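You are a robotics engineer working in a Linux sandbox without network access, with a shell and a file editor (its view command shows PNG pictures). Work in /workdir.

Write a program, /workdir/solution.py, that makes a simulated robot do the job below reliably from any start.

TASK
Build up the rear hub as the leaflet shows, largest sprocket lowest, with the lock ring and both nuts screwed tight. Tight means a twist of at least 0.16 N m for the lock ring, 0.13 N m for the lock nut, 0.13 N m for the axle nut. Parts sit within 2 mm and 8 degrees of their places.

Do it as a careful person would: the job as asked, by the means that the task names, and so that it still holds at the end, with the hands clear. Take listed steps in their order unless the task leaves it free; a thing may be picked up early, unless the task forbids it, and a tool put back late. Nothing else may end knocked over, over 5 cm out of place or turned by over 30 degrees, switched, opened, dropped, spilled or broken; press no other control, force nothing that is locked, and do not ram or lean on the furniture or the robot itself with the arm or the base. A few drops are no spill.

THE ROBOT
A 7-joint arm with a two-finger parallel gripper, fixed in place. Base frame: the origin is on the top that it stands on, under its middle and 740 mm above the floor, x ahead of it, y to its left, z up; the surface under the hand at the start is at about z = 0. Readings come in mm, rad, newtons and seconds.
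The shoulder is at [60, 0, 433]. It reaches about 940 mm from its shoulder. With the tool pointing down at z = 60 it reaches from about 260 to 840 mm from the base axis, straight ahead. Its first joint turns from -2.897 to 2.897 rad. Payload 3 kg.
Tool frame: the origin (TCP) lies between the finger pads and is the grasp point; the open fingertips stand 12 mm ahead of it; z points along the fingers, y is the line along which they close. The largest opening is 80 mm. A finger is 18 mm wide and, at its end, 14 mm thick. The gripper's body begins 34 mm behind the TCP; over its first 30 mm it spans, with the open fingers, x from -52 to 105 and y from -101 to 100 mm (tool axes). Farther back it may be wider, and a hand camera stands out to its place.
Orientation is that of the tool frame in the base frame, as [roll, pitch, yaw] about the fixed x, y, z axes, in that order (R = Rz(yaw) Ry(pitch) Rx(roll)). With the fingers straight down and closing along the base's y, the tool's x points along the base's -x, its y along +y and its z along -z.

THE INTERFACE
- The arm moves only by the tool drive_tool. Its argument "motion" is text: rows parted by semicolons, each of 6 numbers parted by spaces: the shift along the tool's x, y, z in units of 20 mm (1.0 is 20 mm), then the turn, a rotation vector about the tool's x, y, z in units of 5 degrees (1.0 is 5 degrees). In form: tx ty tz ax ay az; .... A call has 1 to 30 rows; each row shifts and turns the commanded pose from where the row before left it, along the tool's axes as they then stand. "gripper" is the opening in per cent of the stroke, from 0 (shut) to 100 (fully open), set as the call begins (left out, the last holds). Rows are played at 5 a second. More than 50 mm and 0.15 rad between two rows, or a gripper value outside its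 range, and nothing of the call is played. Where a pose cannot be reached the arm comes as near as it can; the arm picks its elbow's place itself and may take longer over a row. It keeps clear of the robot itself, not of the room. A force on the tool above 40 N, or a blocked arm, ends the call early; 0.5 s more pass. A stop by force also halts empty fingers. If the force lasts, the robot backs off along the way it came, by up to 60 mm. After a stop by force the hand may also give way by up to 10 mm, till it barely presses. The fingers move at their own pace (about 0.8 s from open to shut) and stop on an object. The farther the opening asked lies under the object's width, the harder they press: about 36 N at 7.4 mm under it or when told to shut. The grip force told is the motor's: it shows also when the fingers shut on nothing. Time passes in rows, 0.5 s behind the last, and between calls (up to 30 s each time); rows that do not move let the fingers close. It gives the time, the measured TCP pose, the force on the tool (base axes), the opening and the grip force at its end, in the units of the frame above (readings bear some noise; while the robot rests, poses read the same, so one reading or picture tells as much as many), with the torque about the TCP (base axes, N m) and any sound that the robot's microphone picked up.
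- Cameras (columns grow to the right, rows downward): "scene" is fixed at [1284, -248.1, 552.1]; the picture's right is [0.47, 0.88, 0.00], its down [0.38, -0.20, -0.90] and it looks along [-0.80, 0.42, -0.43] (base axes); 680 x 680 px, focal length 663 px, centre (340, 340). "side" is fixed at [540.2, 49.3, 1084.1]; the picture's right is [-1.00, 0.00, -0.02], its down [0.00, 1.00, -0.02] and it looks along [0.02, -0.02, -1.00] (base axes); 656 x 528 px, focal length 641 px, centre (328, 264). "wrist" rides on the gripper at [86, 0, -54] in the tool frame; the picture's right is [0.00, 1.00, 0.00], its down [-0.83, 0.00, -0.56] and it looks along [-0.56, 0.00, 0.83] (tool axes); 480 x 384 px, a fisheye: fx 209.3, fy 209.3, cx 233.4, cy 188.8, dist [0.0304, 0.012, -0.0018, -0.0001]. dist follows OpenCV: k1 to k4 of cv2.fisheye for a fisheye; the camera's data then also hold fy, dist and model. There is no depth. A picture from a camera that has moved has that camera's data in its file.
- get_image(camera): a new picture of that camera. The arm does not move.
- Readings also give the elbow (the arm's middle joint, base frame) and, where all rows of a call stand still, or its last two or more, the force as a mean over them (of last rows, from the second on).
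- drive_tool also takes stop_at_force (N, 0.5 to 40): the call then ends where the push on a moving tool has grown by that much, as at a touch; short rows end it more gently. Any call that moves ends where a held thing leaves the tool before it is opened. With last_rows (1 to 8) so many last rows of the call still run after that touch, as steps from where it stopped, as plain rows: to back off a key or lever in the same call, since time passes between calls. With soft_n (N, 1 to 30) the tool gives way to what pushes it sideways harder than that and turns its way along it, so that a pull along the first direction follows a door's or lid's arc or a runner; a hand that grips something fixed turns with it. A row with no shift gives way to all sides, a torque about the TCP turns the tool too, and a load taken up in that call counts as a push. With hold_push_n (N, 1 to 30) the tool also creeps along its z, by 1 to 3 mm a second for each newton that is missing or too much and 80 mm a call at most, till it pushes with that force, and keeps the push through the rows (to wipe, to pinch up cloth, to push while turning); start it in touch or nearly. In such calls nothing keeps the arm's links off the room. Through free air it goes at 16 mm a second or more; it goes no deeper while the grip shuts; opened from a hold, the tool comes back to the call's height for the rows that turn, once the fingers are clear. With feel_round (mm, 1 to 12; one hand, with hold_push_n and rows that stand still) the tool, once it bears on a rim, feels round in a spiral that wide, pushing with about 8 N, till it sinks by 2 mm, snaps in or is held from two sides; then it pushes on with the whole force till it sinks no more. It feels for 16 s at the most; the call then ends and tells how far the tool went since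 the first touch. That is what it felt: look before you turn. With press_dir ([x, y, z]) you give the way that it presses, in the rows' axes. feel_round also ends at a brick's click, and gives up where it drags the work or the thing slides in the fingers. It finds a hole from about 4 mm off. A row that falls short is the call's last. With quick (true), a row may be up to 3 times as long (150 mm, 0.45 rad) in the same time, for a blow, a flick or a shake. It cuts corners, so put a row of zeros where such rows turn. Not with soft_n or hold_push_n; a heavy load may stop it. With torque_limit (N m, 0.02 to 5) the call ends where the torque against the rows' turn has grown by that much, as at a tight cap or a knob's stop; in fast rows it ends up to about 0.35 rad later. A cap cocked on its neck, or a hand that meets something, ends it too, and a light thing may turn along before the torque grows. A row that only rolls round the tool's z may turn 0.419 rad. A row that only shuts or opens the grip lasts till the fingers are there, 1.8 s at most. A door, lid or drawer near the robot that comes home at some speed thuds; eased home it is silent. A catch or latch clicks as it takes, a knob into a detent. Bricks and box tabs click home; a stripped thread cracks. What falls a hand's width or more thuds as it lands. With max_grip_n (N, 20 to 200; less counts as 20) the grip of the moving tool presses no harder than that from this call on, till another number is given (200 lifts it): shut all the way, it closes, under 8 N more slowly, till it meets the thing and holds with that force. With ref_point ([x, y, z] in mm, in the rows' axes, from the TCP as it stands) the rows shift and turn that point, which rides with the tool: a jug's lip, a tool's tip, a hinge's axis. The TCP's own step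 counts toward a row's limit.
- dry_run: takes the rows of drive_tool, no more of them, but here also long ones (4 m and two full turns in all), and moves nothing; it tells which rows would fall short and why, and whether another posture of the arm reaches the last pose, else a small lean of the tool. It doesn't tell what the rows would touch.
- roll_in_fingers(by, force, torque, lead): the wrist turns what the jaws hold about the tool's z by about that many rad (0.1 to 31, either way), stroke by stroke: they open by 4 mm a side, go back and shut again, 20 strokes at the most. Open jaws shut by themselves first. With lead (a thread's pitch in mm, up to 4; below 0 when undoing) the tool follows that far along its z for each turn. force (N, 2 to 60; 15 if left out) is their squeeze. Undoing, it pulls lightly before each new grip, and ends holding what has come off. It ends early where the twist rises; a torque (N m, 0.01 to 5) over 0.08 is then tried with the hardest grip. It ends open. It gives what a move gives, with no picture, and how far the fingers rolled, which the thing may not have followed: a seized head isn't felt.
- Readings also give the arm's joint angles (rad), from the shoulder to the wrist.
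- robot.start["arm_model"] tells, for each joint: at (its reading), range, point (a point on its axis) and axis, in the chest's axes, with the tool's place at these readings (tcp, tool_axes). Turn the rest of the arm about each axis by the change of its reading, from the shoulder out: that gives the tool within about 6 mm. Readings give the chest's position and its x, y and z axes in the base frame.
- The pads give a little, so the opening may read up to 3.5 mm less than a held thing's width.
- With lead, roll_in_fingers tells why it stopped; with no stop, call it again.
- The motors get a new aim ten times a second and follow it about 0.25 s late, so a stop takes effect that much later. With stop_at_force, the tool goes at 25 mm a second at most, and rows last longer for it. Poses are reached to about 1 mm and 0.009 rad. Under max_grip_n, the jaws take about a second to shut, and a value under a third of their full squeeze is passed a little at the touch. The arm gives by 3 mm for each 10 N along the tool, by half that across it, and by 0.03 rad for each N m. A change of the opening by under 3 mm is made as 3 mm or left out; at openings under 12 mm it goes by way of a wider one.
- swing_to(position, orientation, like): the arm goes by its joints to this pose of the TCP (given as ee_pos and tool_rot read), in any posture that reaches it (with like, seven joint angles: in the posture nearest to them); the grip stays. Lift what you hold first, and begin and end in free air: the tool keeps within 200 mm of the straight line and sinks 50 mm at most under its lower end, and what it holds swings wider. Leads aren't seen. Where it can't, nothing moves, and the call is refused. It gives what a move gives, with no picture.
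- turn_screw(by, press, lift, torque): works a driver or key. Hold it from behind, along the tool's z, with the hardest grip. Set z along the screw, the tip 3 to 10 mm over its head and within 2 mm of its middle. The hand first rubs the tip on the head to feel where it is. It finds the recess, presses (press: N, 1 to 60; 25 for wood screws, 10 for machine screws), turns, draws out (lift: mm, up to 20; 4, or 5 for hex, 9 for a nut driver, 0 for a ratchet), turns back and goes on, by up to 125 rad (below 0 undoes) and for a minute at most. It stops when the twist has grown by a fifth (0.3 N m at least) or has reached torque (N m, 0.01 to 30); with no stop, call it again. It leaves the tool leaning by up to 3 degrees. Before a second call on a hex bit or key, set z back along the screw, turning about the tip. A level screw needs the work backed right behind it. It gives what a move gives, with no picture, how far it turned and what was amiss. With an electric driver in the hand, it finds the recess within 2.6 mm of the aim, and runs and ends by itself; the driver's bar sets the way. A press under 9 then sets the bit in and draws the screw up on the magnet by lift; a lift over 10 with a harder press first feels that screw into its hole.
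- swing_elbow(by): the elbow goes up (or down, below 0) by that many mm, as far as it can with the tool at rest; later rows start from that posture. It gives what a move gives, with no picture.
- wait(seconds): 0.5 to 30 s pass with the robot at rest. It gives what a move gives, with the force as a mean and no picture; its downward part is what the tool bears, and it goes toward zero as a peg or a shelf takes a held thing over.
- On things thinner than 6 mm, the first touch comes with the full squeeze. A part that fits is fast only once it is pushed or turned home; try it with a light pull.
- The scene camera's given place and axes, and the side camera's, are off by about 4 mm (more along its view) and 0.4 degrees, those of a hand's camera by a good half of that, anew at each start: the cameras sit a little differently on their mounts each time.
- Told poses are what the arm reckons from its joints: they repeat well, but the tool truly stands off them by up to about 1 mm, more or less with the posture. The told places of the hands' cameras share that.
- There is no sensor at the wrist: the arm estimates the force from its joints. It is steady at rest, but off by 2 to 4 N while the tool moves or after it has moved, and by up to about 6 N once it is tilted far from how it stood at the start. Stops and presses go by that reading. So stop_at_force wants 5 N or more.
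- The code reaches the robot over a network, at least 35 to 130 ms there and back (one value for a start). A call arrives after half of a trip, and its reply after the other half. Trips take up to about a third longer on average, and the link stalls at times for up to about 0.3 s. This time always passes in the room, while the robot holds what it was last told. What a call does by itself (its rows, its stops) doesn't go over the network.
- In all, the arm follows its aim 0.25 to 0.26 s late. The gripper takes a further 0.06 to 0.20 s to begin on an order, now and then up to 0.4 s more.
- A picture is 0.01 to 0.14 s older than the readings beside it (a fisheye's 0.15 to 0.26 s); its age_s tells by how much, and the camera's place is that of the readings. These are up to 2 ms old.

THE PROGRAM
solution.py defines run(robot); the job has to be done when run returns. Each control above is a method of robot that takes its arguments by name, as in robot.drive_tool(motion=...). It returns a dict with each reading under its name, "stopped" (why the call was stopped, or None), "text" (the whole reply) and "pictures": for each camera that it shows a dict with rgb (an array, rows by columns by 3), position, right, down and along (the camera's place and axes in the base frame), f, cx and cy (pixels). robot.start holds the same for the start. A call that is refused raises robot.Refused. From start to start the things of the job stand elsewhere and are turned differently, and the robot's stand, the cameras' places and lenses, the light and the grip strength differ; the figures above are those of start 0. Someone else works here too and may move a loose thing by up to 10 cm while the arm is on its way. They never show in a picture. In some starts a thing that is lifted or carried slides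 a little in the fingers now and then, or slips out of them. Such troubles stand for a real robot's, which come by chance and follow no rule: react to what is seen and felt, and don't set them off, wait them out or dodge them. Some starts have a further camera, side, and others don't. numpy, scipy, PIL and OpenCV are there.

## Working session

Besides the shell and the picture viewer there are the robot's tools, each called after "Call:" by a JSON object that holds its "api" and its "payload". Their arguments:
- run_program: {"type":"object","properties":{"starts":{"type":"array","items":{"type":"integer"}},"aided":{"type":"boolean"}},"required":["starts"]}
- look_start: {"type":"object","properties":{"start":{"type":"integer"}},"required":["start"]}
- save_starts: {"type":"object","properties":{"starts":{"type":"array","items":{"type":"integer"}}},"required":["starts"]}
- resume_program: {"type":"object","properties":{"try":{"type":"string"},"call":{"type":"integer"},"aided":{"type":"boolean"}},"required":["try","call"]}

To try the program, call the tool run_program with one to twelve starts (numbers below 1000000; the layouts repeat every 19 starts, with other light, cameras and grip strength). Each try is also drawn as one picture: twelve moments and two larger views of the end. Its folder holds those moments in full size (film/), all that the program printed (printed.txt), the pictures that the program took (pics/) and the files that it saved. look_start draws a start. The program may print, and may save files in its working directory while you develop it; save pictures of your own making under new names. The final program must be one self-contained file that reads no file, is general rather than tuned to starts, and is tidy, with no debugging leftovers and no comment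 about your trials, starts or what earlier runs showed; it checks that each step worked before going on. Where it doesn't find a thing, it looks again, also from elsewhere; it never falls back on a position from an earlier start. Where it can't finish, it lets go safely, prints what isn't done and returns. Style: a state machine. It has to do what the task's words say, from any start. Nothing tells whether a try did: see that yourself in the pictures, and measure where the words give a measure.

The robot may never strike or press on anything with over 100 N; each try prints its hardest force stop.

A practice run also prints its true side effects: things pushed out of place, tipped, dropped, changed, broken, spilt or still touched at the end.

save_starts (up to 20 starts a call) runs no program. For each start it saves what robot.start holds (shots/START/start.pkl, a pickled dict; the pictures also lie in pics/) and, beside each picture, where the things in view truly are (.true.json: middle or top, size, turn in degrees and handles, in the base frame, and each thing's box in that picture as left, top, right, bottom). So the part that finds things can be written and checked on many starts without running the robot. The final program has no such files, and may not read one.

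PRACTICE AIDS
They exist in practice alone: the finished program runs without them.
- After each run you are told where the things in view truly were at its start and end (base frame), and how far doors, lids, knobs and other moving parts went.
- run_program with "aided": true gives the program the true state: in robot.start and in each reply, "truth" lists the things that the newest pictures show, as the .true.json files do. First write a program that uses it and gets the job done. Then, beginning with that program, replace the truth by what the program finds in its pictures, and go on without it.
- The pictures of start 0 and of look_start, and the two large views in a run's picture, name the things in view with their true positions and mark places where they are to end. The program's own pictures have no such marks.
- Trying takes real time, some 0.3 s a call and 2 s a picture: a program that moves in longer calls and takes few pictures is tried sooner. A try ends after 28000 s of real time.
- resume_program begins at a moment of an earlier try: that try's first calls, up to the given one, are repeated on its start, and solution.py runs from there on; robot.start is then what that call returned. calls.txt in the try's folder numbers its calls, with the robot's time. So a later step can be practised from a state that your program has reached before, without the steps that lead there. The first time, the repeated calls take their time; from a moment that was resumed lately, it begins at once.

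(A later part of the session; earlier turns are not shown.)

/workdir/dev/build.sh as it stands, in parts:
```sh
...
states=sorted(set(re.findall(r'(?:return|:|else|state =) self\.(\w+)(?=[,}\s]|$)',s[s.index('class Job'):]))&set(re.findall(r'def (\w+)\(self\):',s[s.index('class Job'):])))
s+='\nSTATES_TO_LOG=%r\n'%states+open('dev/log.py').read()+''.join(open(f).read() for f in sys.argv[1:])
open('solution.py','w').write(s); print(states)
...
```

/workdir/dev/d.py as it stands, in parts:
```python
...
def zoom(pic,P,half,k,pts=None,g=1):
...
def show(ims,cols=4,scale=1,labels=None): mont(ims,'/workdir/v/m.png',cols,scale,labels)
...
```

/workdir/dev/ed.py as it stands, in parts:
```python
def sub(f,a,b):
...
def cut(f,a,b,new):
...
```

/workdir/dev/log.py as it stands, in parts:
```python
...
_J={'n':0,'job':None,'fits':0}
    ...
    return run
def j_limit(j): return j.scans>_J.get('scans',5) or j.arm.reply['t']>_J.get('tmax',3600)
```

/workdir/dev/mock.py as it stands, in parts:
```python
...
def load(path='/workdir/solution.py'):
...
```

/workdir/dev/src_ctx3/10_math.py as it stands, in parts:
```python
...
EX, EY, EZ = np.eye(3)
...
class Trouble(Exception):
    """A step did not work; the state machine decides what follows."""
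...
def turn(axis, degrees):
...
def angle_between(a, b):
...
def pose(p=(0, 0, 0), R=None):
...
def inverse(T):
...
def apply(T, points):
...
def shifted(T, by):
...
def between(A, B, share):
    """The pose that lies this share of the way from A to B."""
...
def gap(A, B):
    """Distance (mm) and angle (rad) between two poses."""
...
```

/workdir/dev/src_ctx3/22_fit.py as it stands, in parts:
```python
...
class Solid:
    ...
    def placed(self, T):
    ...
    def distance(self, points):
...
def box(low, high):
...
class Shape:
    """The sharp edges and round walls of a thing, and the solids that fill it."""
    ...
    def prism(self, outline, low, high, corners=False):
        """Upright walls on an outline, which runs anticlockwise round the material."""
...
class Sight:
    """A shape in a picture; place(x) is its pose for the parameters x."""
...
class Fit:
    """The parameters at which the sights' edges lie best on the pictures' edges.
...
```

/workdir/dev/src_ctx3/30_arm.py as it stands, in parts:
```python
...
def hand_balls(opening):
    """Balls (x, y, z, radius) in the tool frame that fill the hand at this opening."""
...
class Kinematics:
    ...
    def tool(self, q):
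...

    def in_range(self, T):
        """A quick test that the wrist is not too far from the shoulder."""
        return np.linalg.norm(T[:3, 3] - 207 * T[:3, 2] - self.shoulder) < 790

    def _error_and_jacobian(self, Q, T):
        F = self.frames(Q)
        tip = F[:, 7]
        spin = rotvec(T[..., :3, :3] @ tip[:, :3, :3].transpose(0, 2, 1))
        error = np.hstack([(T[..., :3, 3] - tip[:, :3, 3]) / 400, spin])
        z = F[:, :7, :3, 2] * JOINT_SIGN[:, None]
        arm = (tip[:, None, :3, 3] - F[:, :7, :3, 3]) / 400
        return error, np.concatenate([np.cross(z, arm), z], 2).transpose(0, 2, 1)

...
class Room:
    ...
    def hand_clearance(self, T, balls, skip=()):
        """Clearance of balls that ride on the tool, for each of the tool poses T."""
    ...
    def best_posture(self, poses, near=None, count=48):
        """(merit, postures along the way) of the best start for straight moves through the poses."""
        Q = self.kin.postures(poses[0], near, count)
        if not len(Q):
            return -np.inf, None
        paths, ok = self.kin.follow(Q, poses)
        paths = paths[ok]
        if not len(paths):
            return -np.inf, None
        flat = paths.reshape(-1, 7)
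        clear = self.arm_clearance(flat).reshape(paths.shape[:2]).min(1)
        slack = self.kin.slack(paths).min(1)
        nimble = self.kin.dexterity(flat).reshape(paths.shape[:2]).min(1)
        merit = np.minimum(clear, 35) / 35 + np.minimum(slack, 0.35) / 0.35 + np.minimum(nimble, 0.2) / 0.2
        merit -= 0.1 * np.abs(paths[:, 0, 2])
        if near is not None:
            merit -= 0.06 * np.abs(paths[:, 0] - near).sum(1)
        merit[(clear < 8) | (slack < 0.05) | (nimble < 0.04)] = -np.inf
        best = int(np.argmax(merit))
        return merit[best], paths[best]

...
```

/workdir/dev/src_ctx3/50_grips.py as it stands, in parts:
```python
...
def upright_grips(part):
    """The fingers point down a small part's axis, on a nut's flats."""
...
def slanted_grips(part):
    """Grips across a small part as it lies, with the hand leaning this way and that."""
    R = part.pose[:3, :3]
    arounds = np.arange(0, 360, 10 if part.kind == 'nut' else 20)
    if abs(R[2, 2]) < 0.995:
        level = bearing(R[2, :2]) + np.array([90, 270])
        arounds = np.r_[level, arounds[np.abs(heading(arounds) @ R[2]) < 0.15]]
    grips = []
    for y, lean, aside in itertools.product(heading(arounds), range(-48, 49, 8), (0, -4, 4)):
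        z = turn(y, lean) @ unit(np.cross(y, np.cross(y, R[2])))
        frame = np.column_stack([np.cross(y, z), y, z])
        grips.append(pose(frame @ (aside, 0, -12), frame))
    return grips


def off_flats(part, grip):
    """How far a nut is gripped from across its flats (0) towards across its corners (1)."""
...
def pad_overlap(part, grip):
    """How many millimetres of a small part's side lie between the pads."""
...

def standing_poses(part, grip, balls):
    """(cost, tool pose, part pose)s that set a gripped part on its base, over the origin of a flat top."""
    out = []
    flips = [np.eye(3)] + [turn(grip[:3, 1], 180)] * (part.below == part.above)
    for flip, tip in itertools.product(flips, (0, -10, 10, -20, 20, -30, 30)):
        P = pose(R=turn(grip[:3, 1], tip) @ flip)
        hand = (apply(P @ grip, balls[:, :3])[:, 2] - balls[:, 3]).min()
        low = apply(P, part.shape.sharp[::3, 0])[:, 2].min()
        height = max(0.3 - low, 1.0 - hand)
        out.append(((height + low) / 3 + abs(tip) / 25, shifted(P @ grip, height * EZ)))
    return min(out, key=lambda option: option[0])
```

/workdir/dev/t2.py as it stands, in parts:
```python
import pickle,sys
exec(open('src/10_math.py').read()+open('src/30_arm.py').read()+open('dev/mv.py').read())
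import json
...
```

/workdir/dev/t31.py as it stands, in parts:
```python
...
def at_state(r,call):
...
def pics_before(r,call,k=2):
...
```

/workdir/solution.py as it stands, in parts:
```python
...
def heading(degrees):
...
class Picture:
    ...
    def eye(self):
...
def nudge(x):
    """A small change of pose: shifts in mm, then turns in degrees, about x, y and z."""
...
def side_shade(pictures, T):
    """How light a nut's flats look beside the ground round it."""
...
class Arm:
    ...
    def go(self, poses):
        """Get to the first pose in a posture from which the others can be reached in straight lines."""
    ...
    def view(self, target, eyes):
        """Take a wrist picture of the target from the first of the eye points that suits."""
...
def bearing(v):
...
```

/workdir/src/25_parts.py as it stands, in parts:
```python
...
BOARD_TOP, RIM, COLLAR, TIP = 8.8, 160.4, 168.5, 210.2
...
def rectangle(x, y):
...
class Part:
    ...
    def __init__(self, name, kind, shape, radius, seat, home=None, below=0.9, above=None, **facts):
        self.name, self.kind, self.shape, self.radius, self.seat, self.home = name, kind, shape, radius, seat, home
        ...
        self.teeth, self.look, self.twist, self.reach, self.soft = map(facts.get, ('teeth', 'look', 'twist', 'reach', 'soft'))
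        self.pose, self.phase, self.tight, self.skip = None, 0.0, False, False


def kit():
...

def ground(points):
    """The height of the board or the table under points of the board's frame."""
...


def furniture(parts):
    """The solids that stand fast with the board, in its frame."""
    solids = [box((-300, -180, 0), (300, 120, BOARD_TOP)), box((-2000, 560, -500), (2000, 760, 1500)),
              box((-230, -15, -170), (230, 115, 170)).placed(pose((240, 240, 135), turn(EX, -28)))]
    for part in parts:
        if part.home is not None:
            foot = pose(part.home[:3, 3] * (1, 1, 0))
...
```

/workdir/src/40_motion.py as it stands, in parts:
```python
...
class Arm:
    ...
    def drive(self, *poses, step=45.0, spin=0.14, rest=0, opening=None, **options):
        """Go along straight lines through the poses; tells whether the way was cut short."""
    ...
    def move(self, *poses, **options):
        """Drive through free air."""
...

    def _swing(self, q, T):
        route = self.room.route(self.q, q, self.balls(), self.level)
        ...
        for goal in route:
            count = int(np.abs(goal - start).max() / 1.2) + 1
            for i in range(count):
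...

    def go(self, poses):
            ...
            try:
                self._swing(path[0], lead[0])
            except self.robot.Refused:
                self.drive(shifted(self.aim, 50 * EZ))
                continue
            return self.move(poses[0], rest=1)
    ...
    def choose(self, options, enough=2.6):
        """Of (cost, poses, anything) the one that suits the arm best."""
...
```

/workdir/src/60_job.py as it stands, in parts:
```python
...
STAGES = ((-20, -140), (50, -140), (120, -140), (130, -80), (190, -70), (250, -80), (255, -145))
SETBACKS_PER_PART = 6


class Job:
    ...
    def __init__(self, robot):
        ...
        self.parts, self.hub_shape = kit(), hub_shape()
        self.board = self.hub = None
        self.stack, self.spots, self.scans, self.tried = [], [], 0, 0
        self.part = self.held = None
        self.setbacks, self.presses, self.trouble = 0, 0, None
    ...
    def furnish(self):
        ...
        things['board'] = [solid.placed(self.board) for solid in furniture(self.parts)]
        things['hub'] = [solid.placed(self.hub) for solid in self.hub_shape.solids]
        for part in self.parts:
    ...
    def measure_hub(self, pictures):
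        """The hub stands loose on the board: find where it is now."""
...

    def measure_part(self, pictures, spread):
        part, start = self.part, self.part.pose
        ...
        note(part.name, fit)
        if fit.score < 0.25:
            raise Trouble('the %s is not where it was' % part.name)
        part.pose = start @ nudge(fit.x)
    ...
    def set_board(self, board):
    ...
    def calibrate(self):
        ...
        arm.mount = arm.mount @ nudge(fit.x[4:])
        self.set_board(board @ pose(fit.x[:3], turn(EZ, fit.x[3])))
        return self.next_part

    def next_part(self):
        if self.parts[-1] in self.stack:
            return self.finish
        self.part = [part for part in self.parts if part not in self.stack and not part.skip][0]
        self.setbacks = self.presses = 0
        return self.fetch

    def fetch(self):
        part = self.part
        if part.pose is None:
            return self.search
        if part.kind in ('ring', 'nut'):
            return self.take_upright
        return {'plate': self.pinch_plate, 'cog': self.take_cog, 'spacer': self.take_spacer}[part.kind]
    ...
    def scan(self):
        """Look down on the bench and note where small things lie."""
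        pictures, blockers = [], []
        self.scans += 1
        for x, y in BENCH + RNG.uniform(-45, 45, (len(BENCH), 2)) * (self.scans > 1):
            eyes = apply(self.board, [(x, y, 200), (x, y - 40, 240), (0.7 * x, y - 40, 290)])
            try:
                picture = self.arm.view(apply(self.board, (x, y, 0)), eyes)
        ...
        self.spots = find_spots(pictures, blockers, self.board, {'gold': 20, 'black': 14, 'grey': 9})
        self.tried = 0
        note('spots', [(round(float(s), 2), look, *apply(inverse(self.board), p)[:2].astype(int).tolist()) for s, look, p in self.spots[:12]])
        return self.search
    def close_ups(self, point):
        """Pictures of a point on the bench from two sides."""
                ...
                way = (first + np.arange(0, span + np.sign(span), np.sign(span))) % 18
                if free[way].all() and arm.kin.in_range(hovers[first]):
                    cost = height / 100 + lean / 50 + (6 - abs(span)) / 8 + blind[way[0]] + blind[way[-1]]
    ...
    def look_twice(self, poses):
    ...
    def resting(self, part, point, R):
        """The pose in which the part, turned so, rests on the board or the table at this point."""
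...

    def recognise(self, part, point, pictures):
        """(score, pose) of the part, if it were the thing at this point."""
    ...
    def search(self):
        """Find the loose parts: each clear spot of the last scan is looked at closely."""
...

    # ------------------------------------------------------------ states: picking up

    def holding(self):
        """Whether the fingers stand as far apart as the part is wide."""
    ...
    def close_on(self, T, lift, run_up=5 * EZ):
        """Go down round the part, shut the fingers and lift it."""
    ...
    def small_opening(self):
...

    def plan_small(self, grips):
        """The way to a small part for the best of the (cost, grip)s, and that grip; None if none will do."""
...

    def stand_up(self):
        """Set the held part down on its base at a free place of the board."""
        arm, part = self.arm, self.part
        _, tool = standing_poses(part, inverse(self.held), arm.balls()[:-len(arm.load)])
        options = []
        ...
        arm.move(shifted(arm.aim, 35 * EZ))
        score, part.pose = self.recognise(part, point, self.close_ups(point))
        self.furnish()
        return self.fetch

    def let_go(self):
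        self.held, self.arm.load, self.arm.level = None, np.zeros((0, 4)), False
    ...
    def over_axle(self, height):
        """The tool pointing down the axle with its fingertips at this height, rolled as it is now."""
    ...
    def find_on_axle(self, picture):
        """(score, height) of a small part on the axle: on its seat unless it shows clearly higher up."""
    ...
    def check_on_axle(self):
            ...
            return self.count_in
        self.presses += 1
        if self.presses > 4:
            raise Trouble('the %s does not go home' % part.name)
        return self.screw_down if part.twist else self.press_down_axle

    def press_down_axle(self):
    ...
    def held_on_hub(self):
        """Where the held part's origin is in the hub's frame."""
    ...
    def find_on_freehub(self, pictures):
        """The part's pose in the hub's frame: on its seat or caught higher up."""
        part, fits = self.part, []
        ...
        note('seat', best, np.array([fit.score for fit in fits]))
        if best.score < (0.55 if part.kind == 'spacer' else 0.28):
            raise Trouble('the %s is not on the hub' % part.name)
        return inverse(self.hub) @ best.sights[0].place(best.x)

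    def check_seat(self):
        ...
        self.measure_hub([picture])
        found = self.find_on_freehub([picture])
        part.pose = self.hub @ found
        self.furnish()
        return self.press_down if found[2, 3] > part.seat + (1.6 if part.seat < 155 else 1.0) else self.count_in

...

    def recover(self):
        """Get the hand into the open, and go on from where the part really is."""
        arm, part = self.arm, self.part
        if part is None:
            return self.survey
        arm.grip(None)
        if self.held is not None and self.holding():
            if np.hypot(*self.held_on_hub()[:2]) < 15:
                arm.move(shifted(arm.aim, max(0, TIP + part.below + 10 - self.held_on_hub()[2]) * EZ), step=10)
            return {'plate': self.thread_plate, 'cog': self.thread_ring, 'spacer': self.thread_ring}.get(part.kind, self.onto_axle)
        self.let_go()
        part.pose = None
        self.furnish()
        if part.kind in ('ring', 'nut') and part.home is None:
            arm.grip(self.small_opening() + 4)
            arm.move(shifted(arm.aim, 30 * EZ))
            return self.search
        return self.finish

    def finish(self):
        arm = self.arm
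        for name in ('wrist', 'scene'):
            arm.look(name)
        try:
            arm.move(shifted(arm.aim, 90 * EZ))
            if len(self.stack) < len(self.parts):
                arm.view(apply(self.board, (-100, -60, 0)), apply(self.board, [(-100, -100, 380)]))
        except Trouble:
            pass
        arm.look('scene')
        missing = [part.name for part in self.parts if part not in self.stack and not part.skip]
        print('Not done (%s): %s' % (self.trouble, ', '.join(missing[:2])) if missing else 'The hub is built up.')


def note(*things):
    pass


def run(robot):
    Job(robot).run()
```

```bash
cd /workdir; cp -r src dev/src_ctx4; cat > /tmp/e.py <<'E'
exec(open('/workdir/dev/ed.py').read())
# leaflet
sub('src/25_parts.py','''    solids = [box((-300, -180, 0), (300, 120, BOARD_TOP)), box((-2000, 560, -500), (2000, 760, 1500)),
              box((-230, -15, -170), (230, 115, 170)).placed(pose((240, 240, 135), turn(EX, -28)))]
''','''    solids = [box((-300, -180, 0), (300, 120, BOARD_TOP)), box((-2000, 560, -500), (2000, 760, 1500))]
''')
sub('src/25_parts.py','''def ground(points):''','''def leaflet_shape():
    return Shape().prism(np.add(rectangle(211, 149), (0, 154)), -0.1, 0.1)


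def leaflet_pose(x):
    """The leaflet leans behind the board; x are its shifts, its turn and its lean from the middle of their ranges."""
    return pose((243 + x[0], 160 + x[1], 0), turn(EZ, 2 + x[2]) @ turn(EX, 59.5 + x[3]))


def ground(points):''')
sub('src/60_job.py','''        self.board = self.hub = None
''','''        self.board = self.hub = None
        self.leaflet = leaflet_pose((0, -30, 0, 0))
''')
sub('src/60_job.py','''        things['hub'] = [''','''        things['leaflet'] = [box((-217, 0, -150), (217, 314, 4)).placed(self.board @ self.leaflet)]
        things['hub'] = [''')
sub('src/60_job.py','''        self.set_board(board @ pose(fit.x[:3], turn(EZ, fit.x[3])))
        return self.next_part
''','''        self.set_board(board @ pose(fit.x[:3], turn(EZ, fit.x[3])))
        for picture in pictures:
            picture.T = picture.tool @ arm.mount
        self.measure_leaflet(pictures)
        return self.next_part

    def measure_leaflet(self, pictures):
        """Where the leaflet can't be made out, the arm keeps well away from it."""
        sights = [Sight(picture, leaflet_shape(), lambda x: self.board @ leaflet_pose(x), self.room.things['hub']) for picture in pictures]
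        fit = max((Fit(sights, (8, 6, 1.5, 0.7), (0, y, yaw, 0), most=200) for y in (-20, -7, 7, 20) for yaw in (-6, -2, 2, 6)),
                  key=lambda fit: fit.score)
        note('leaflet', fit)
        if fit.score > 0.62:
            self.leaflet = leaflet_pose(fit.x)
            self.furnish()
''')
# reach
cut('src/30_arm.py','    def in_range(self, T):','    def _error_and_jacobian','''    def stretch(self, T):
        """How far the wrist has to be from the shoulder at the least, as a share of the arm's length."""
        x, y, z = apply(inverse(T), self.shoulder)
        return np.hypot(np.hypot(x, y) - 88, z + 207) / 719

''')
sub('src/30_arm.py','''        merit -= 0.1 * np.abs(paths[:, 0, 2])
''','''        merit -= 0.1 * np.abs(paths[:, 0, 2]) + np.clip(np.abs(paths[:, :, 4]).max(1) - 1.7, 0, 1)
''')
sub('src/30_arm.py','(nimble < 0.04)','(nimble < 0.03)')
sub('src/60_job.py','arm.kin.in_range(hovers[first])','arm.kin.stretch(hovers[first]) < 0.99')
# swings
sub('src/40_motion.py','def _swing(self, q, T):','def _swing(self, q, T, stride):')
sub('src/40_motion.py','count = int(np.abs(goal - start).max() / 1.2) + 1','count = int(np.abs(goal - start).max() / stride) + 1')
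sub('src/40_motion.py','''                self._swing(path[0], lead[0])
            except self.robot.Refused:
                self.drive(shifted(self.aim, 50 * EZ))
''','''                self._swing(path[0], lead[0], (1.2, 1.2, 0.5, 2.5, 0.8)[attempt])
            except self.robot.Refused:
                self.drive(shifted(self.aim, np.clip(350 - self.aim[2, 3], 0, 50) * EZ))
''')
# grips
sub('src/50_grips.py','range(-48, 49, 8), (0, -4, 4))','range(-48, 49, 8), (0, -3.5, 3.5, -7, 7))')
cut('src/60_job.py','    def plan_small(self, grips):','    def stand_up(self):','''    def plan_small(self, grips, opening):
        """The way to a small part for the best of the (cost, grip)s, that grip and the opening; None if none will do."""
        arm, part = self.arm, self.part
        balls, grips = hand_balls(opening), sorted(grips, key=lambda option: option[0])
        for first in range(0, min(len(grips), 150), 30):
            options = []
            for cost, grip in grips[first:first + 30]:
                T = part.pose @ grip
                hover = T @ pose((0, 0, -40))
                clear = self.room.hand_clearance([between(T, hover, s) for s in (0.1, 0.3, 0.55, 1)], balls, (part.name,)).min()
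                for roll, back in ((100, 0), (-100, 0), (50, 0), (-50, 0), (50, 50), (-50, 50), (0, 50)) if clear > 1 else ():
                    aside = hover @ pose((0, 0, -back), turn(EZ, roll))
                    if self.room.hand_clearance([between(hover, aside, s) for s in (0.35, 0.7, 1)], balls).min() > min(6, clear):
                        extra = 0.2 * max(0, 3 - clear) + 30 / (abs(roll) + 40) + back / 200 + 0.1 * gap(aside, arm.T)[1]
                        options.append((cost + extra, [aside, hover, T, shifted(T, 60 * EZ)], grip, opening))
            try:
                return arm.choose(sorted(options, key=lambda option: option[0])[:60])[1:]
            except Trouble:
                continue
        return None

    def take_small(self, poses, grip, opening):
        """Look at a small part from two sides and take it."""
        arm, part = self.arm, self.part
        arm.grip(opening)
        tilt = 0.01 if part.pose[2, 2] > 0.995 else 3
        self.measure_part(self.look_twice(poses), (1.5, 1.5, 0.7 + tilt / 3, tilt, tilt, 5 if part.kind == 'nut' else 0.01))
        T = part.pose @ grip
        arm.move(T @ pose((0, 0, -25)))
        self.close_on(T, 60, -7 * T[:3, 2])

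    def take_upright(self):
        part, opening = self.part, self.small_opening()
        grips = [(0, grip) for grip in upright_grips(part) if self.arm.kin.stretch(part.pose @ grip) < 0.985
                 and self.room.hand_clearance(part.pose @ grip, hand_balls(opening), (part.name,))[0] > 0.5]
        plan = self.plan_small(grips, opening) if part.pose[2, 2] > 0.995 else None
        if plan is None:
            return self.take_slanted
        self.take_small(*plan)
        return self.onto_axle

    def rate_slanted(self, opening, offset):
        """(cost, grip)s for the small part as it lies, each as deep as there is room, the hand offset along its jaws."""
        part, grips = self.part, []
        shut = hand_balls(2 * part.radius)
        balls = np.vstack([hand_balls(opening), shut[np.abs(shut[:, 2] - 4) < 8]])
        for shallow in slanted_grips(part):
            deeper = np.array([shallow @ pose((0, 0, reach)) for reach in np.arange(-1, 8.0)])
            stretch = self.arm.kin.stretch(part.pose @ deeper[3])
            if stretch > 0.995 or pad_overlap(part, deeper[-1]) < 1.5:
                continue
            clear = self.room.hand_clearance(part.pose @ deeper @ pose((0, offset, 0)), balls, (part.name,))
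            options = [(4 * max(0, 1 - pad_overlap(part, grip) / 5) + abs(inverse(grip)[0, 3]) / 12 + off_flats(part, grip) / 2
                        + 20 * max(0, stretch - 0.96) + standing_pose(part, grip, shut)[0], grip @ pose((0, offset, 0)))
                       for grip in deeper[np.cumprod(clear > 0.8).astype(bool)][::-2] if pad_overlap(part, grip) > 1.5]
            grips += [min(options, key=lambda option: option[0])] if options else []
        return grips

    def take_slanted(self):
        """Take a small part that lies tilted, on its side or far out, to stand it on the board.
        Where there is no room for the hand over it, the wide open jaws gather it in from one side."""
        part, opening = self.part, self.small_opening()
        plan = self.plan_small(self.rate_slanted(opening, 0), opening)
        if plan is None:
            plan = self.plan_small([grip for side in (-1, 1) for grip in self.rate_slanted(80, side * (36.5 - part.radius))], 80)
        if plan is None:
            raise Trouble('the %s lies out of reach' % part.name)
        self.take_small(*plan)
        return self.stand_up

''')
sub('src/50_grips.py','''def standing_poses(part, grip, balls):
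    """(cost, tool pose, part pose)s that set a gripped part on its base, over the origin of a flat top."""''','''def standing_pose(part, grip, balls):
    """(cost, tool pose) that sets a gripped part on its base, over the origin of a flat top."""''')
sub('src/60_job.py','standing_poses(part, inverse','standing_pose(part, inverse')
E
python /tmp/e.py; grep -n "in_range\|standing_poses" src/*.py
cat > dev/t38.py <<'E'
exec(open('/workdir/dev/t31.py').read().split("if __name__=='__main__':\n    ims")[0])
import time
class Done(Exception): pass
def try_plan(j):
    def ts(poses,grip,opening):
        T=j.part.pose@grip
        raise Done('open %d lean %.0f off %s overlap %.1f stretch %.3f %s'%(opening,angle_between(T[:3,2],-EZ),inverse(grip)[:3,3],pad_overlap(j.part,grip),j.arm.kin.stretch(T),'stand %.1f'%standing_pose(j.part,grip@pose((0,inverse(grip)[1,3],0)),hand_balls(2*j.part.radius))[0]))
    j.take_small=ts; t=time.time(); s=j.take_upright
    try:
        while True: n=s.__name__; s=s()
    except (Done,Trouble) as e: return '%s %s t%.1f'%(n,e,time.time()-t)
if __name__=='__main__':
  for r,c,lf in (('018_start44',172,(-7.5,2,-2.7,.3)),('018_start53',138,(-1.6,0,-2,-.3))):
    j=at_state(r,c); j.leaflet=leaflet_pose(lf)
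    for p in j.parts[:14]:
        p.pose=None
        if p not in j.stack: j.stack.append(p)
    j.furnish(); print(r,j.part.name,(inverse(j.board)@j.part.pose)[:3,2:].T,try_plan(j))
E
python dev/t38.py
```

```text
018_start44 axle sleeve [[  1.    -0.03   0.02]
 [311.15 106.51   7.58]] take_slanted open 80 lean 32 off [ -3.5  -28.15   9.  ] overlap 8.4 stretch 0.418 stand 1.3 t2.1
018_start53 dust seal [[ -0.    -0.     1.  ]
 [343.04 115.4    1.37]] take_slanted the dust seal lies out of reach t2.2
```

```bash
cd /workdir; cat > dev/t39.py <<'E'
exec(open('/workdir/dev/t38.py').read().split("if __name__=='__main__':\n  for r,c,lf")[0])
j=at_state('018_start53',138); j.leaflet=leaflet_pose((-1.6,0,-2,-.3))
for p in j.parts[:14]:
    p.pose=None
    if p not in j.stack: j.stack.append(p)
part=j.part; part.pose=j.resting(part,part.pose[:3,3],part.pose[:3,:3]); j.furnish(); print(part.pose[:3,3])
print(try_plan(j))
for op,off in ((36,0),(80,22.6),(80,-22.6)):
    g=sorted(j.rate_slanted(op,off),key=lambda o:o[0]); print(op,off,len(g))
    for c,grip in g[:8]:
        T=part.pose@grip; print('   %.2f'%c,'z',T[:3,2],'x',T[:3,0],'ov %.1f st %.3f'%(pad_overlap(part,grip),j.arm.kin.stretch(T)),j.room.best_posture([T@pose((0,0,-40)),T,shifted(T,60*EZ)],j.arm.q)[0])
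# what limits
rows=[]
for shallow in slanted_grips(part):
    for off in (0,22.6,-22.6):
      for reach in (0,2,4):
        grip=shallow@pose((0,off,reach)); T=part.pose@grip; st=j.arm.kin.stretch(T)
        if st<.995 and pad_overlap(part,grip)>1.5:
            b=hand_balls(80 if off else 36); P=apply(T,b[:,:3]); d={k:min([(s.distance(P)-b[:,3]).min() for s in v]) for k,v in j.room.things.items() if v and k in('table','board','leaflet')}
            rows.append((min(d.values()),st,off,reach,T[:3,2],T[:3,0],d,pad_overlap(part,grip)))
rows.sort(key=lambda r:-r[0])
for r in rows[:12]: print('%.1f %.3f'%r[:2],r[2:6],{k:round(v,1) for k,v in r[6].items()},r[7])
E
python dev/t39.py
```

```text
[862.65 189.75   2.08]
take_slanted open 35 lean 40 off [-7.  0. 11.] overlap 2.3 stretch 0.982 stand 0.1 t1.0
36 0 2
   3.32 z [ 0.41  0.49 -0.77] x [0.49 0.59 0.64] ov 2.3 st 0.982 1.8083956906184733
   3.51 z [ 0.34  0.41 -0.85] x [0.55 0.65 0.53] ov 2.3 st 0.992 1.5234042253518552
80 22.6 4
   3.12 z [ 0.56  0.32 -0.77] x [0.66 0.38 0.64] ov 2.3 st 0.981 1.5363870603294103
   3.27 z [ 0.46  0.26 -0.85] x [0.73 0.42 0.53] ov 2.3 st 0.989 0.7957693236007013
   3.32 z [ 0.41  0.49 -0.77] x [0.49 0.59 0.64] ov 2.5 st 1.001 -inf
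   3.51 z [ 0.34  0.41 -0.85] x [0.55 0.65 0.53] ov 2.3 st 1.011 -inf
80 -22.6 0
0.1 0.993 (0, 2, array([ 0.34,  0.41, -0.85]), array([0.55, 0.65, 0.53])) {'table': np.float64(0.1), 'board': np.float64(11.9), 'leaflet': np.float64(10.1)} 3.1999999999999997
0.1 0.983 (0, 2, array([ 0.41,  0.49, -0.77]), array([0.49, 0.59, 0.64])) {'table': np.float64(0.1), 'board': np.float64(7.0), 'leaflet': np.float64(14.2)} 3.1999999999999997
0.1 0.978 (0, 2, array([ 0.48,  0.57, -0.67]), array([0.43, 0.51, 0.74])) {'table': np.float64(0.1), 'board': np.float64(1.3), 'leaflet': np.float64(16.0)} 2.9714285714285715
0.1 0.990 (22.6, 2, array([ 0.46,  0.26, -0.85]), array([0.73, 0.42, 0.53])) {'table': np.float64(0.1), 'board': np.float64(11.3), 'leaflet': np.float64(7.0)} 3.1999999999999997
0.1 0.982 (22.6, 2, array([ 0.56,  0.32, -0.77]), array([0.66, 0.38, 0.64])) {'table': np.float64(0.1), 'board': np.float64(4.6), 'leaflet': np.float64(9.4)} 3.1999999999999997
0.1 0.992 (-22.6, 2, array([ 0.18,  0.5 , -0.85]), array([0.29, 0.8 , 0.53])) {'table': np.float64(0.1), 'board': np.float64(9.7), 'leaflet': np.float64(5.8)} 3.1999999999999997
0.1 0.987 (-22.6, 2, array([ 0.22,  0.6 , -0.77]), array([0.26, 0.72, 0.64])) {'table': np.float64(0.1), 'board': np.float64(5.9), 'leaflet': np.float64(7.5)} 3.1999999999999997
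-0.8 0.985 (-22.6, 2, array([ 0.25,  0.7 , -0.67]), array([0.23, 0.63, 0.74])) {'table': np.float64(0.1), 'board': np.float64(-0.8), 'leaflet': np.float64(9.4)} 2.9714285714285715
-1.2 0.979 (22.6, 2, array([ 0.64,  0.37, -0.67]), array([0.58, 0.33, 0.74])) {'table': np.float64(0.1), 'board': np.float64(-1.2), 'leaflet': np.float64(8.3)} 2.9714285714285715
-1.3 0.980 (0, 4, array([ 0.48,  0.57, -0.67]), array([0.43, 0.51, 0.74])) {'table': np.float64(-1.3), 'board': np.float64(-0.0), 'leaflet': np.float64(14.4)} 2.9714285714285715
-1.3 0.986 (-22.6, 4, array([ 0.25,  0.7 , -0.67]), array([0.23, 0.63, 0.74])) {'table': np.float64(-1.3), 'board': np.float64(-1.1), 'leaflet': np.float64(7.5)} 2.9714285714285715
-1.5 0.986 (0, 4, array([ 0.41,  0.49, -0.77]), array([0.49, 0.59, 0.64])) {'table': np.float64(-1.5), 'board': np.float64(7.3), 'leaflet': np.float64(12.5)} 3.1999999999999997
```

```bash
cd /workdir; grep -n "shade\|FOUND\|spots\|== next\|TROUBLE\|== scan" runs/018_start45/log.txt | cut -c1-230; grep -A1 -B4 "shade" runs/018_start45/log.txt | grep "axle nut flat\|other" | cut -c1-200
```

```text
10:  15.6 c11 == next_part  real 19 cpu 8 
13:  15.6 c11 == scan lock ring real 19 cpu 8 
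21:  42.6 c33 spots [(0.9, 'grey', -63, -153), (0.87, 'gold', 35, -134), (0.73, 'grey', 129, -187), (0.61, 'grey', 243, -190), (0.6, 'black', 329, 27), (0.51, 'grey', 329, 27), (0.51, 'grey', 35, -133), (0.39, 'black', 129, -181),
33:  58.8 c42 FOUND axle sleeve 0.74 
45:  81.7 c47 FOUND lock ring 0.78 
57: 102.8 c51 shade 0.58 
58: 102.8 c51 FOUND axle nut 0.52 
70: 129.5 c58 shade 3.61 
71: 129.5 c58 FOUND axle nut 0.51 
83: 159.0 c64 FOUND dust seal 0.63 
123: 330.6 c102 == next_part lock ring real 932 cpu 117 
145: 375.4 c132 == next_part dust seal real 988 cpu 121 
176: 418.8 c163 == next_part axle sleeve real 1037 cpu 123 
212: 463.7 c181 == scan lock nut real 1131 cpu 161 
220: 494.4 c198 spots [(0.56, 'grey', 129, -187), (0.48, 'grey', 245, -188), (0.36, 'black', 128, -182), (0.29, 'grey', -264, 175), (0.29, 'black', -102, -71), (0.26, 'grey', 458, -225), (0.24, 'black', 121, 65), (0.24, 'grey', 20
232: 503.2 c204 shade 0.42 
233: 503.2 c204 FOUND lock nut 0.52 
289: 755.2 c260 == next_part lock nut real 1457 cpu 186 
312: 789.8 c286 == next_part washer real 1485 cpu 188 
367:1038.8 c350 == next_part axle nut real 1791 cpu 197 
 102.8 c51    other x[-0.07 -0.03  0.01 -0.08  0.3   0.  ] err[0.17 0.12 0.1  1.03 0.96 0.01] score 0.41 sup 82 [ 130.39 -186.74    9.1 ] tilt 50.89  #24
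 102.8 c51 axle nut flat x[ 2.16  1.54 -1.01 -0.   -0.   -8.23] err[0.15 0.16 0.19 0.01 0.01 1.95] score 0.18 sup 45 [ 131.35 -190.29   11.49]  #25
 102.8 c51    other x[ 0.02 -0.03  0.02 -0.45 -0.4   0.15] err[0.11 0.1  0.12 1.19 0.95 1.45] score 0.52 sup 109 [ 129.81 -187.08    8.36] tilt 39.85  #26
 129.5 c58    other x[ 0.   -0.1  -0.    0.34 -0.01 -0.  ] err[0.29 0.29 0.09 0.96 1.01 0.01] score 0.39 sup 55 [ 242.52 -188.55   10.37] tilt 62.30  #32
 129.5 c58 axle nut flat x[ 3.55  0.1  -1.03  0.   -0.   -4.71] err[0.18 0.18 0.22 0.01 0.01 2.67] score 0.16 sup 38 [ 241.56 -193.58    2.67]  #33
 129.5 c58    other x[ 0.01 -0.    0.01 -0.2  -0.09  0.21] err[0.11 0.12 0.12 1.1  1.   1.18] score 0.51 sup 107 [ 244.67 -189.88    8.02] tilt 89.43  #34
 503.2 c204    other x[ 0.    0.05 -0.02 -1.99  1.01  0.  ] err[0.13 0.14 0.16 1.44 1.12 0.01] score 0.37 sup 70 [ 130.45 -187.33    6.66] tilt 34.63  #87
 503.2 c204 axle nut flat x[-3.81  1.78 -0.45  0.    0.   -0.17] err[0.17 0.16 0.21 0.01 0.01 1.9 ] score 0.17 sup 41 [ 133.95 -186.57   12.05]  #88
 503.2 c204    other x[ 0.11  0.09 -0.02  1.17 -0.97 -4.19] err[0.11 0.1  0.13 1.23 1.16 1.54] score 0.52 sup 120 [ 130.25 -187.89    7.79] tilt 37.39  #89
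```

```bash
cd /workdir; cat > dev/t40.py <<'E'
exec(open('/workdir/dev/t31.py').read().split("if __name__=='__main__':\n    ims")[0])
out=[]
for d in sorted(glob.glob('/workdir/runs/01[5-8]_*')):
    r=os.path.basename(d); L=open(d+'/log.txt').read().split('\n')
    for l in L:
        m=re.search(r' c(\d+) shade ([\d.]+)',l)
        if m:
            c=int(m.group(1)); f=d+'/state_%04d.pkl'%c
            if not os.path.exists(f): continue
            s=pickle.load(open(f,'rb')); ps=pics_before(r,c)
            name='lock nut' if float(m.group(2))<.52 else 'axle nut'
            cands=[s['parts'][n][0] for n in ('lock nut','axle nut') if s['parts'][n][0] is not None]
            if not cands: continue
            T=min(cands,key=lambda T:np.linalg.norm(T[:3,3]-ps[0].tool[:3,3]))
            for p in ps: p.__dict__.pop('gradients',None)
            out.append((r,float(m.group(2)),T,ps,apply(inverse(s['board']),T[:3,3])))
pickle.dump([(r,s,T,[{k:v for k,v in p.__dict__.items() if k in('rgb','T','f','centre','dist','tool','opening')} for p in ps],b) for r,s,T,ps,b in out],open('/workdir/v/nuts.pkl','wb'))
out.sort(key=lambda o:o[1])
show([np.hstack([zoom(p,T[:3,3],26,1.9,None,.8) for p in ps]) for r,s,T,ps,b in out],6,1,['%d %.2f (%d,%d)'%(int(r.split('start')[1])%19,s,b[0],b[1]) for r,s,T,ps,b in out])
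E
python dev/t40.py
```

```text
(no output)
```

View /workdir/v/m.png

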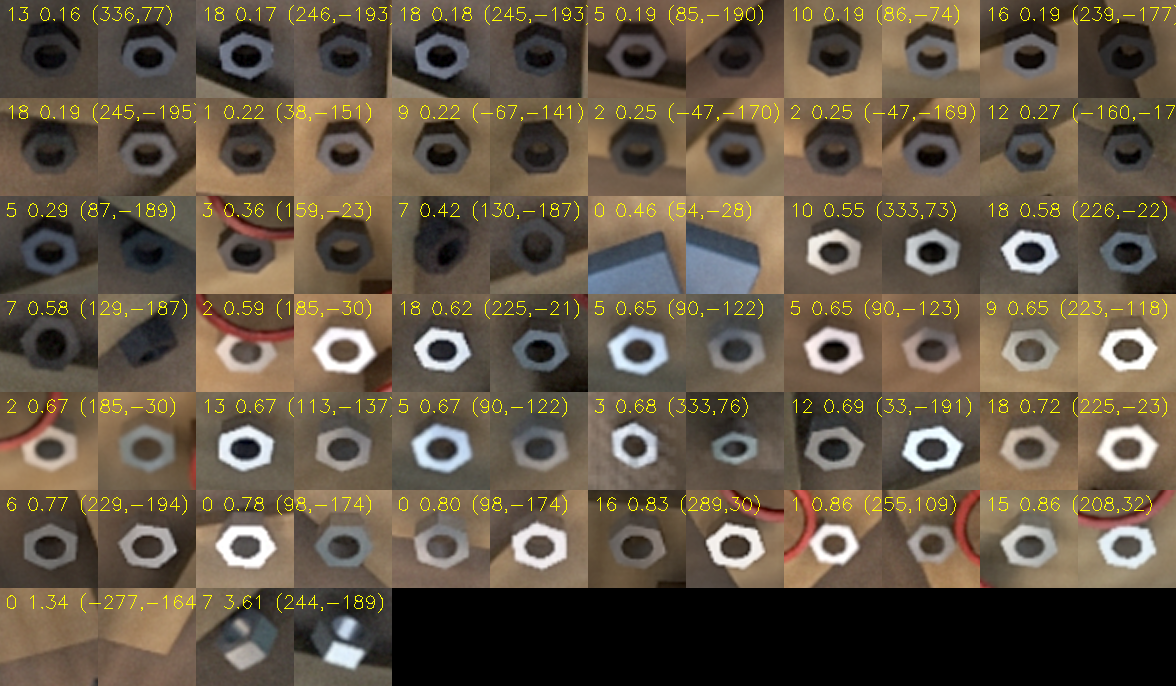

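```bash
cd /workdir; cat > /tmp/e.py <<'E'
exec(open('/workdir/dev/ed.py').read())
sub('src/60_job.py','for reach in np.arange(-1, 8.0)])','for reach in np.arange(-1, 7.1, 0.5)])')
sub('src/60_job.py','part.pose @ deeper[3])','part.pose @ deeper[6])')
sub('src/60_job.py','.astype(bool)][::-2] if','.astype(bool)][::-4] if')
sub('src/25_parts.py',"        self.pose, self.phase, self.tight, self.skip = None, 0.0, False, False\n","        self.pose, self.phase, self.tight, self.skip = None, 0.0, False, False\n        self.trust, self.shade = 0.0, 0.0\n")
sub('src/60_job.py','SETBACKS_PER_PART = 6\n','SETBACKS_PER_PART = 6\nDARK_NUT = 0.46\n')
cut('src/60_job.py','    def recognise(self, part, point, pictures):','    # ------------------------------------------------------------ states: picking up','''    def is_borne(self, part, T):
        """Whether the part could lie so: on the ground, and propped up if it is aslant."""
        edges = apply(T, part.shape.sharp[:, 0])
        apart = self.room.distance(edges, (part.name,))
        touching = edges[apart < 2.0, 2]
        aslant = 0.25 < abs(T[2, 2]) < 0.975
        return apart.min() > -3 and len(touching) > 0 and (not aslant or np.ptp(touching) > 4)

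    def recognise(self, part, point, pictures):
        """(score, pose) of the part, if it were the thing at this point."""
        blockers = [self.blockers(picture, part.name) for picture in pictures]

        def fit_from(T, spread, **options):
            sights = [Sight(picture, part.shape, lambda x: T @ nudge(x), solids) for picture, solids in zip(pictures, blockers)]
            fit = Fit(sights, spread, most=250, **options)
            found = T @ nudge(fit.x)
            return fit.score * min(1, fit.support / 70) * (1 if self.is_borne(part, found) else 0.75), found, fit

        def best(results, count=1):
            return sorted(results, key=lambda result: -result[0])[:count]

        spins, spin = ([turn(EZ, a) for a in (0, 20, 40)], 8) if part.kind == 'nut' else ([np.eye(3)], 0.01)
        leans = [turn(self.board[:3, :3] @ heading(a), tilt) for a in range(0, 360, 45) for tilt in (20, 45, 90)]
        if part.below != part.above:
            leans += [turn(EX, 180)]
        others = best((fit_from(self.resting(part, point, R @ S), (3, 3, 2.5, 8, 8, 1.5 * spin), search=500, rounds=1)
                       for R in leans for S in spins[::2]), 4)
        other, = best(fit_from(T, (1, 1, 1, 4, 4, spin), search=500) for _, T, _ in others)
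        flat, = best(fit_from(self.resting(part, p, S), (3, 3, 0.7, 0.01, 0.01, spin)) for S in spins for p in (point, other[1][:3, 3]))
        note(part.name, 'flat', flat[0], flat[2], apply(inverse(self.board), flat[1][:3, 3]))
        note('   other', other[0], other[2], apply(inverse(self.board), other[1][:3, 3]), 'tilt', angle_between(other[1][:3, 2], EZ))
        if other[0] < flat[0] + 0.03:
            return flat[0], self.resting(part, flat[1][:3, 3], flat[1][:3, :3])
        return other[0], other[1] @ pose(R=turn(EX, 180 * (other[1][2, 2] < 0 and part.below == part.above)))

    def enter_nut(self, score, T, pictures):
        """The darker of the loose nuts is the lock nut; only a nut that lies flat shows its shade well."""
        shade = side_shade(pictures, T)
        note('shade', shade)
        shade = shade if T[2, 2] > 0.99 else np.clip(shade, DARK_NUT - 0.02, DARK_NUT + 0.02)
        nuts = [part for part in self.parts if part.kind == 'nut' and part not in self.stack]
        seen = [(score, shade, T)] + [(nut.trust, nut.shade, nut.pose) for nut in nuts if nut.pose is not None and gap(nut.pose, T)[0] > 8]
        seen = sorted(sorted(seen, key=lambda nut: -nut[0])[:len(nuts)], key=lambda nut: nut[1])
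        seen.insert(len(seen) if len(seen) == len(nuts) or shade < DARK_NUT else 0, (0.0, 0.0, None))
        for nut, found in zip(nuts, seen):
            nut.trust, nut.shade, nut.pose = found

    def identify(self, point, candidates):
        """Look closely at a spot; tells whether one of the candidates lies there."""
        pictures = self.close_ups(point)
        score, T, part = max(((*self.recognise(part, point, pictures), part) for part in candidates), key=lambda result: result[0])
        if score < 0.42:
            return False
        note('FOUND', part.name, score)
        if part.kind == 'nut':
            self.enter_nut(score, T, pictures)
        elif part.pose is None or score > part.trust:
            part.trust, part.pose = score, T
        self.furnish()
        return True

    def is_known(self, point):
        """Whether a part whose place is known lies at this point of the bench."""
        return any(solid.distance(np.array([[*point[:2], part.pose[2, 3]]]))[0] < 7
                   for part in self.parts for solid in self.room.things[part.name])

    def search(self):
        """Find the loose parts: each clear spot of the last scan is looked at closely."""
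        loose = [part for part in self.parts if part not in self.stack and (part.home is None or part is self.part)]
        self.spots = [spot for spot in self.spots if not self.is_known(spot[2])]
        more = any(part.pose is None for part in loose) and self.spots and self.spots[0][0] > 0.5
        if self.part.pose is not None and not more:
            return self.fetch
        if not self.spots or self.misses >= 3 + self.scans:
            return self.scan
        point = self.spots[0][2]
        self.spots = [spot for spot in self.spots if np.linalg.norm(spot[2] - point) > 12]
        try:
            self.misses += not self.identify(point, [part for part in loose if part.name != 'lock nut'])
        except Trouble:
            self.misses += 1
        return self.search

''')
sub('src/60_job.py','self.stack, self.spots, self.scans, self.tried = [], [], 0, 0','self.stack, self.spots, self.scans, self.misses = [], [], 0, 0')
sub('src/60_job.py','        self.tried = 0\n','        self.misses = 0\n')
sub('src/60_job.py','''        pictures, blockers = [], []
        self.scans += 1
''','''        pictures, blockers = [], []
        self.scans += 1
        if self.scans > SCANS_PER_PART:
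            raise Trouble('the %s is nowhere to be seen' % self.part.name)
''')
sub('src/60_job.py','DARK_NUT = 0.46\n','SCANS_PER_PART = 3\nDARK_NUT = 0.46\n')
sub('src/60_job.py','self.setbacks = self.presses = 0\n        return self.fetch','self.setbacks = self.presses = self.scans = self.misses = 0\n        return self.fetch')
sub('src/60_job.py','''        score, part.pose = self.recognise(part, point, self.close_ups(point))
        self.furnish()
        return self.fetch
''','''        self.presses += 1
        if not self.identify(point, [part]) or self.presses > 4:
            raise Trouble('the %s does not stand where it was put' % part.name)
        return self.fetch
''')
sub('src/60_job.py','''        self.take_small(*plan)
        return self.onto_axle
''','''        self.take_small(*plan)
        return self.carry
''')
sub('src/60_job.py','''        if plan is None:
            raise Trouble('the %s lies out of reach' % part.name)
''','''        if plan is None:
            raise Trouble('the %s lies out of reach' % part.name)
''')
sub('src/60_job.py','''    def let_go(self):''','''    def carry(self):
        """Go on with what is in the hand."""
        kind = self.part.kind
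        if kind in ('ring', 'nut'):
            return self.onto_axle if self.held[2, 2] < -0.995 else self.stand_up
        return self.thread_plate if kind == 'plate' else self.thread_ring

    def let_go(self):''')
cut('src/60_job.py','    def recover(self):','    def finish(self):','''    def recover(self):
        """Get the hand into the open, and go on from where the part really is."""
        arm, part = self.arm, self.part
        if part is None:
            return self.survey
        arm.grip(None)
        if self.held is not None and self.holding():
            if np.hypot(*self.held_on_hub()[:2]) < 15:
                arm.move(shifted(arm.aim, max(0, TIP + part.below + 10 - self.held_on_hub()[2]) * EZ), step=10)
            return self.carry
        if self.held is not None:
            part.pose = arm.T @ self.held
        self.let_go()
        arm.grip(max(arm.opening, min(80, 18 if part.kind == 'plate' else 2 * part.radius + 12)))
        if np.linalg.norm((arm.T - self.hub)[:2, 3]) > 70:
            arm.move(shifted(arm.aim, max(0, 120 - arm.aim[2, 3]) * EZ), step=20)
        return self.locate

    def look_at_hub(self):
        """A picture of the hub's top from aslant above."""
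        top = apply(self.hub, (0, 0, RIM))
        near = bearing(self.arm.T[:3, 3] + 80 * self.arm.T[:3, 0] - top)
        return self.arm.view(top, [top + 85 * heading(near + a) + 150 * EZ for a in (0, 60, -60, 120, -120, 180)])

    def locate(self):
        """The part is not in the hand: look on the hub, where it last was, and in its holder, before searching the bench."""
        arm, part = self.arm, self.part
        last, part.pose = part.pose, None
        self.furnish()
        if last is not None and np.linalg.norm((last - self.hub)[:2, 3]) < 70:
            picture = self.look_at_hub()
            self.measure_hub([picture])
            if part.kind in ('ring', 'nut'):
                score, height = self.find_on_axle(picture)
                if score > 0.4:
                    part.pose = self.hub @ pose((0, 0, height))
                    arm.grip(self.small_opening() + 10)
                    arm.go([self.over_axle(TIP + 8), self.over_axle(RIM)])
                    return self.check_on_axle
            elif self.find_on_freehub([picture]) is not None:
                return self.check_seat
        if part.home is not None:
            home = self.board @ part.home
            sides = [home[:3, 2] * side for side in (1, -1)] if part.teeth or part.kind == 'plate' else [self.board[:3, 1] * side for side in (1, -1)]
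            part.pose = home
            self.furnish()
            try:
                self.measure_part([arm.view(home[:3, 3], [home[:3, 3] + 90 * side + height * EZ for height in (140, 200) for side in sides])],
                                  (4, 4, 3, 3, 3, 10), 0.45)
                return self.fetch
            except Trouble:
                part.pose = None
                self.furnish()
        if part.kind not in ('ring', 'nut'):
            return self.finish
        if last is not None:
            self.spots.insert(0, (1.0, part.look, self.resting(part, last[:3, 3], np.eye(3))[:3, 3]))
        return self.search

''')
sub('src/60_job.py','def measure_part(self, pictures, spread):','def measure_part(self, pictures, spread, least=0.25):')
sub('src/60_job.py','''        if fit.score < 0.25:
            raise Trouble('the %s is not where''','''        if fit.score < least:
            raise Trouble('the %s is not where''')
sub('src/60_job.py','''        if best.score < (0.55 if part.kind == 'spacer' else 0.28):
            raise Trouble('the %s is not on the hub' % part.name)
''','''        if best.score < (0.55 if part.kind == 'spacer' else 0.28):
            return None
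''')
sub('src/60_job.py','''        found = self.find_on_freehub([picture])
        part.pose''','''        found = self.find_on_freehub([picture])
        if found is None:
            raise Trouble('the %s is not on the hub' % part.name)
        part.pose''')
sub('src/60_job.py',"The part's pose in the hub's frame: on its seat or caught higher up.","The part's pose in the hub's frame, on its seat or caught higher up; None if it is not there.")
sub('src/60_job.py','''        if self.parts[-1] in self.stack:''','''        if self.parts[-1] in self.stack:''')
sub('dev/log.py',"def j_limit(j): return j.scans>_J.get('scans',5) or","def j_limit(j): return")
E
python /tmp/e.py; dev/build.sh; python -m pyflakes solution.py 2>/dev/null | head; python - <<'E'
exec(open('/workdir/dev/t31.py').read().split("if __name__=='__main__':\n    ims")[0])
import time
def note(*a): pass
# re-run recognition on the stored close-ups of two starts, false spots included
for r in ('018_start38','018_start45','018_start44'):
    L=open(f'/workdir/runs/{r}/log.txt').read().split('\n'); done=0
    for i,l in enumerate(L):
        m=re.search(r' c(\d+) FOUND (.*) ([\d.]+)',l)
        if not m: continue
        c=int(m.group(1)); j=at_state(r,c); P={p.name:p for p in j.parts}[m.group(2)]; T=P.pose
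        for p in j.parts[14:]:
            if p.home is None and p not in j.stack: p.pose=None
        j.furnish(); ps=pics_before(r,c); t=time.time()
        s,T2=j.recognise(P,T[:3,3],ps); print(r,c,m.group(2),m.group(3),'-> %.2f tilt %.0f'%(s,angle_between(T2[:3,2],EZ)),apply(inverse(j.board),T2[:3,3]),'t%.1f'%(time.time()-t))
E
```

```text
['calibrate', 'carry', 'check_on_axle', 'check_seat', 'count_in', 'fetch', 'finish', 'locate', 'next_part', 'onto_axle', 'pinch_plate', 'press_down', 'press_down_axle', 'recover', 'scan', 'screw_down', 'search', 'slide_on', 'stand_up', 'survey', 'take_cog', 'take_slanted', 'take_spacer', 'take_upright', 'thread_plate', 'thread_ring']
018_start38 42 axle nut 0.77 -> 0.77 tilt 0 [  98.   -174.95   12.5 ] t3.6
018_start38 46 lock ring 0.68 -> 0.68 tilt 25 [ -74.11 -190.57   12.1 ] t2.6
018_start38 51 dust seal 0.65 -> 0.65 tilt 32 [ 158.3  -183.72    8.63] t2.2
018_start38 55 axle sleeve 0.66 -> 0.66 tilt 39 [ 202.37 -187.77    8.34] t1.7
018_start38 380 lock nut 0.68 -> 0.30 tilt 67 [ 53.46 -29.78  18.55] t2.7
018_start38 388 axle sleeve 0.59 -> 0.00 tilt 0 [-0.51 -0.41 14.  ] t0.4
018_start38 397 axle nut 0.49 -> 0.34 tilt 47 [-279.43 -164.16   22.64] t3.8
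018_start38 431 axle nut 0.72 -> 0.72 tilt 0 [  98.05 -174.95   12.5 ] t3.8
018_start45 42 axle sleeve 0.74 -> 0.74 tilt 0 [ -62.88 -154.89   14.  ] t1.8
018_start45 47 lock ring 0.78 -> 0.78 tilt 0 [  35.29 -133.97   17.  ] t2.6
018_start45 51 axle nut 0.52 -> 0.52 tilt 40 [ 129.83 -187.1     8.35] t3.8
018_start45 58 axle nut 0.51 -> 0.51 tilt 89 [ 244.66 -189.87    8.04] t3.8
018_start45 64 dust seal 0.63 -> 0.63 tilt 0 [330.14  26.36   2.1 ] t2.2
018_start45 204 lock nut 0.52 -> 0.52 tilt 37 [ 130.25 -187.9     7.78] t4.1
018_start44 40 axle nut 0.66 -> 0.66 tilt 0 [ 229.06 -194.05    3.7 ] t4.0
018_start44 46 dust seal 0.67 -> 0.67 tilt 0 [  77.33 -166.74   10.9 ] t2.2
018_start44 51 lock ring 0.83 -> 0.83 tilt 0 [ -19.48 -147.96   17.  ] t2.7
018_start44 172 axle sleeve 0.57 -> 0.57 tilt 89 [311.15 106.51   7.58] t1.8
018_start44 202 axle sleeve 0.45 -> 0.27 tilt 52 [ 285.25 -159.75   18.09] t1.7
018_start44 249 axle sleeve 0.60 -> 0.61 tilt 89 [311.06 106.47   7.63] t1.9
018_start44 315 axle sleeve 0.60 -> 0.60 tilt 90 [311.01 106.59   7.58] t1.8
018_start44 353 axle sleeve 0.48 -> 0.29 tilt 52 [ 286.14 -158.59   16.89] t1.6
018_start44 376 axle sleeve 0.60 -> 0.52 tilt 57 [286.3   15.01  17.94] t1.6
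018_start44 409 axle sleeve 0.61 -> 0.60 tilt 85 [310.41 106.42   8.21] t1.7
```

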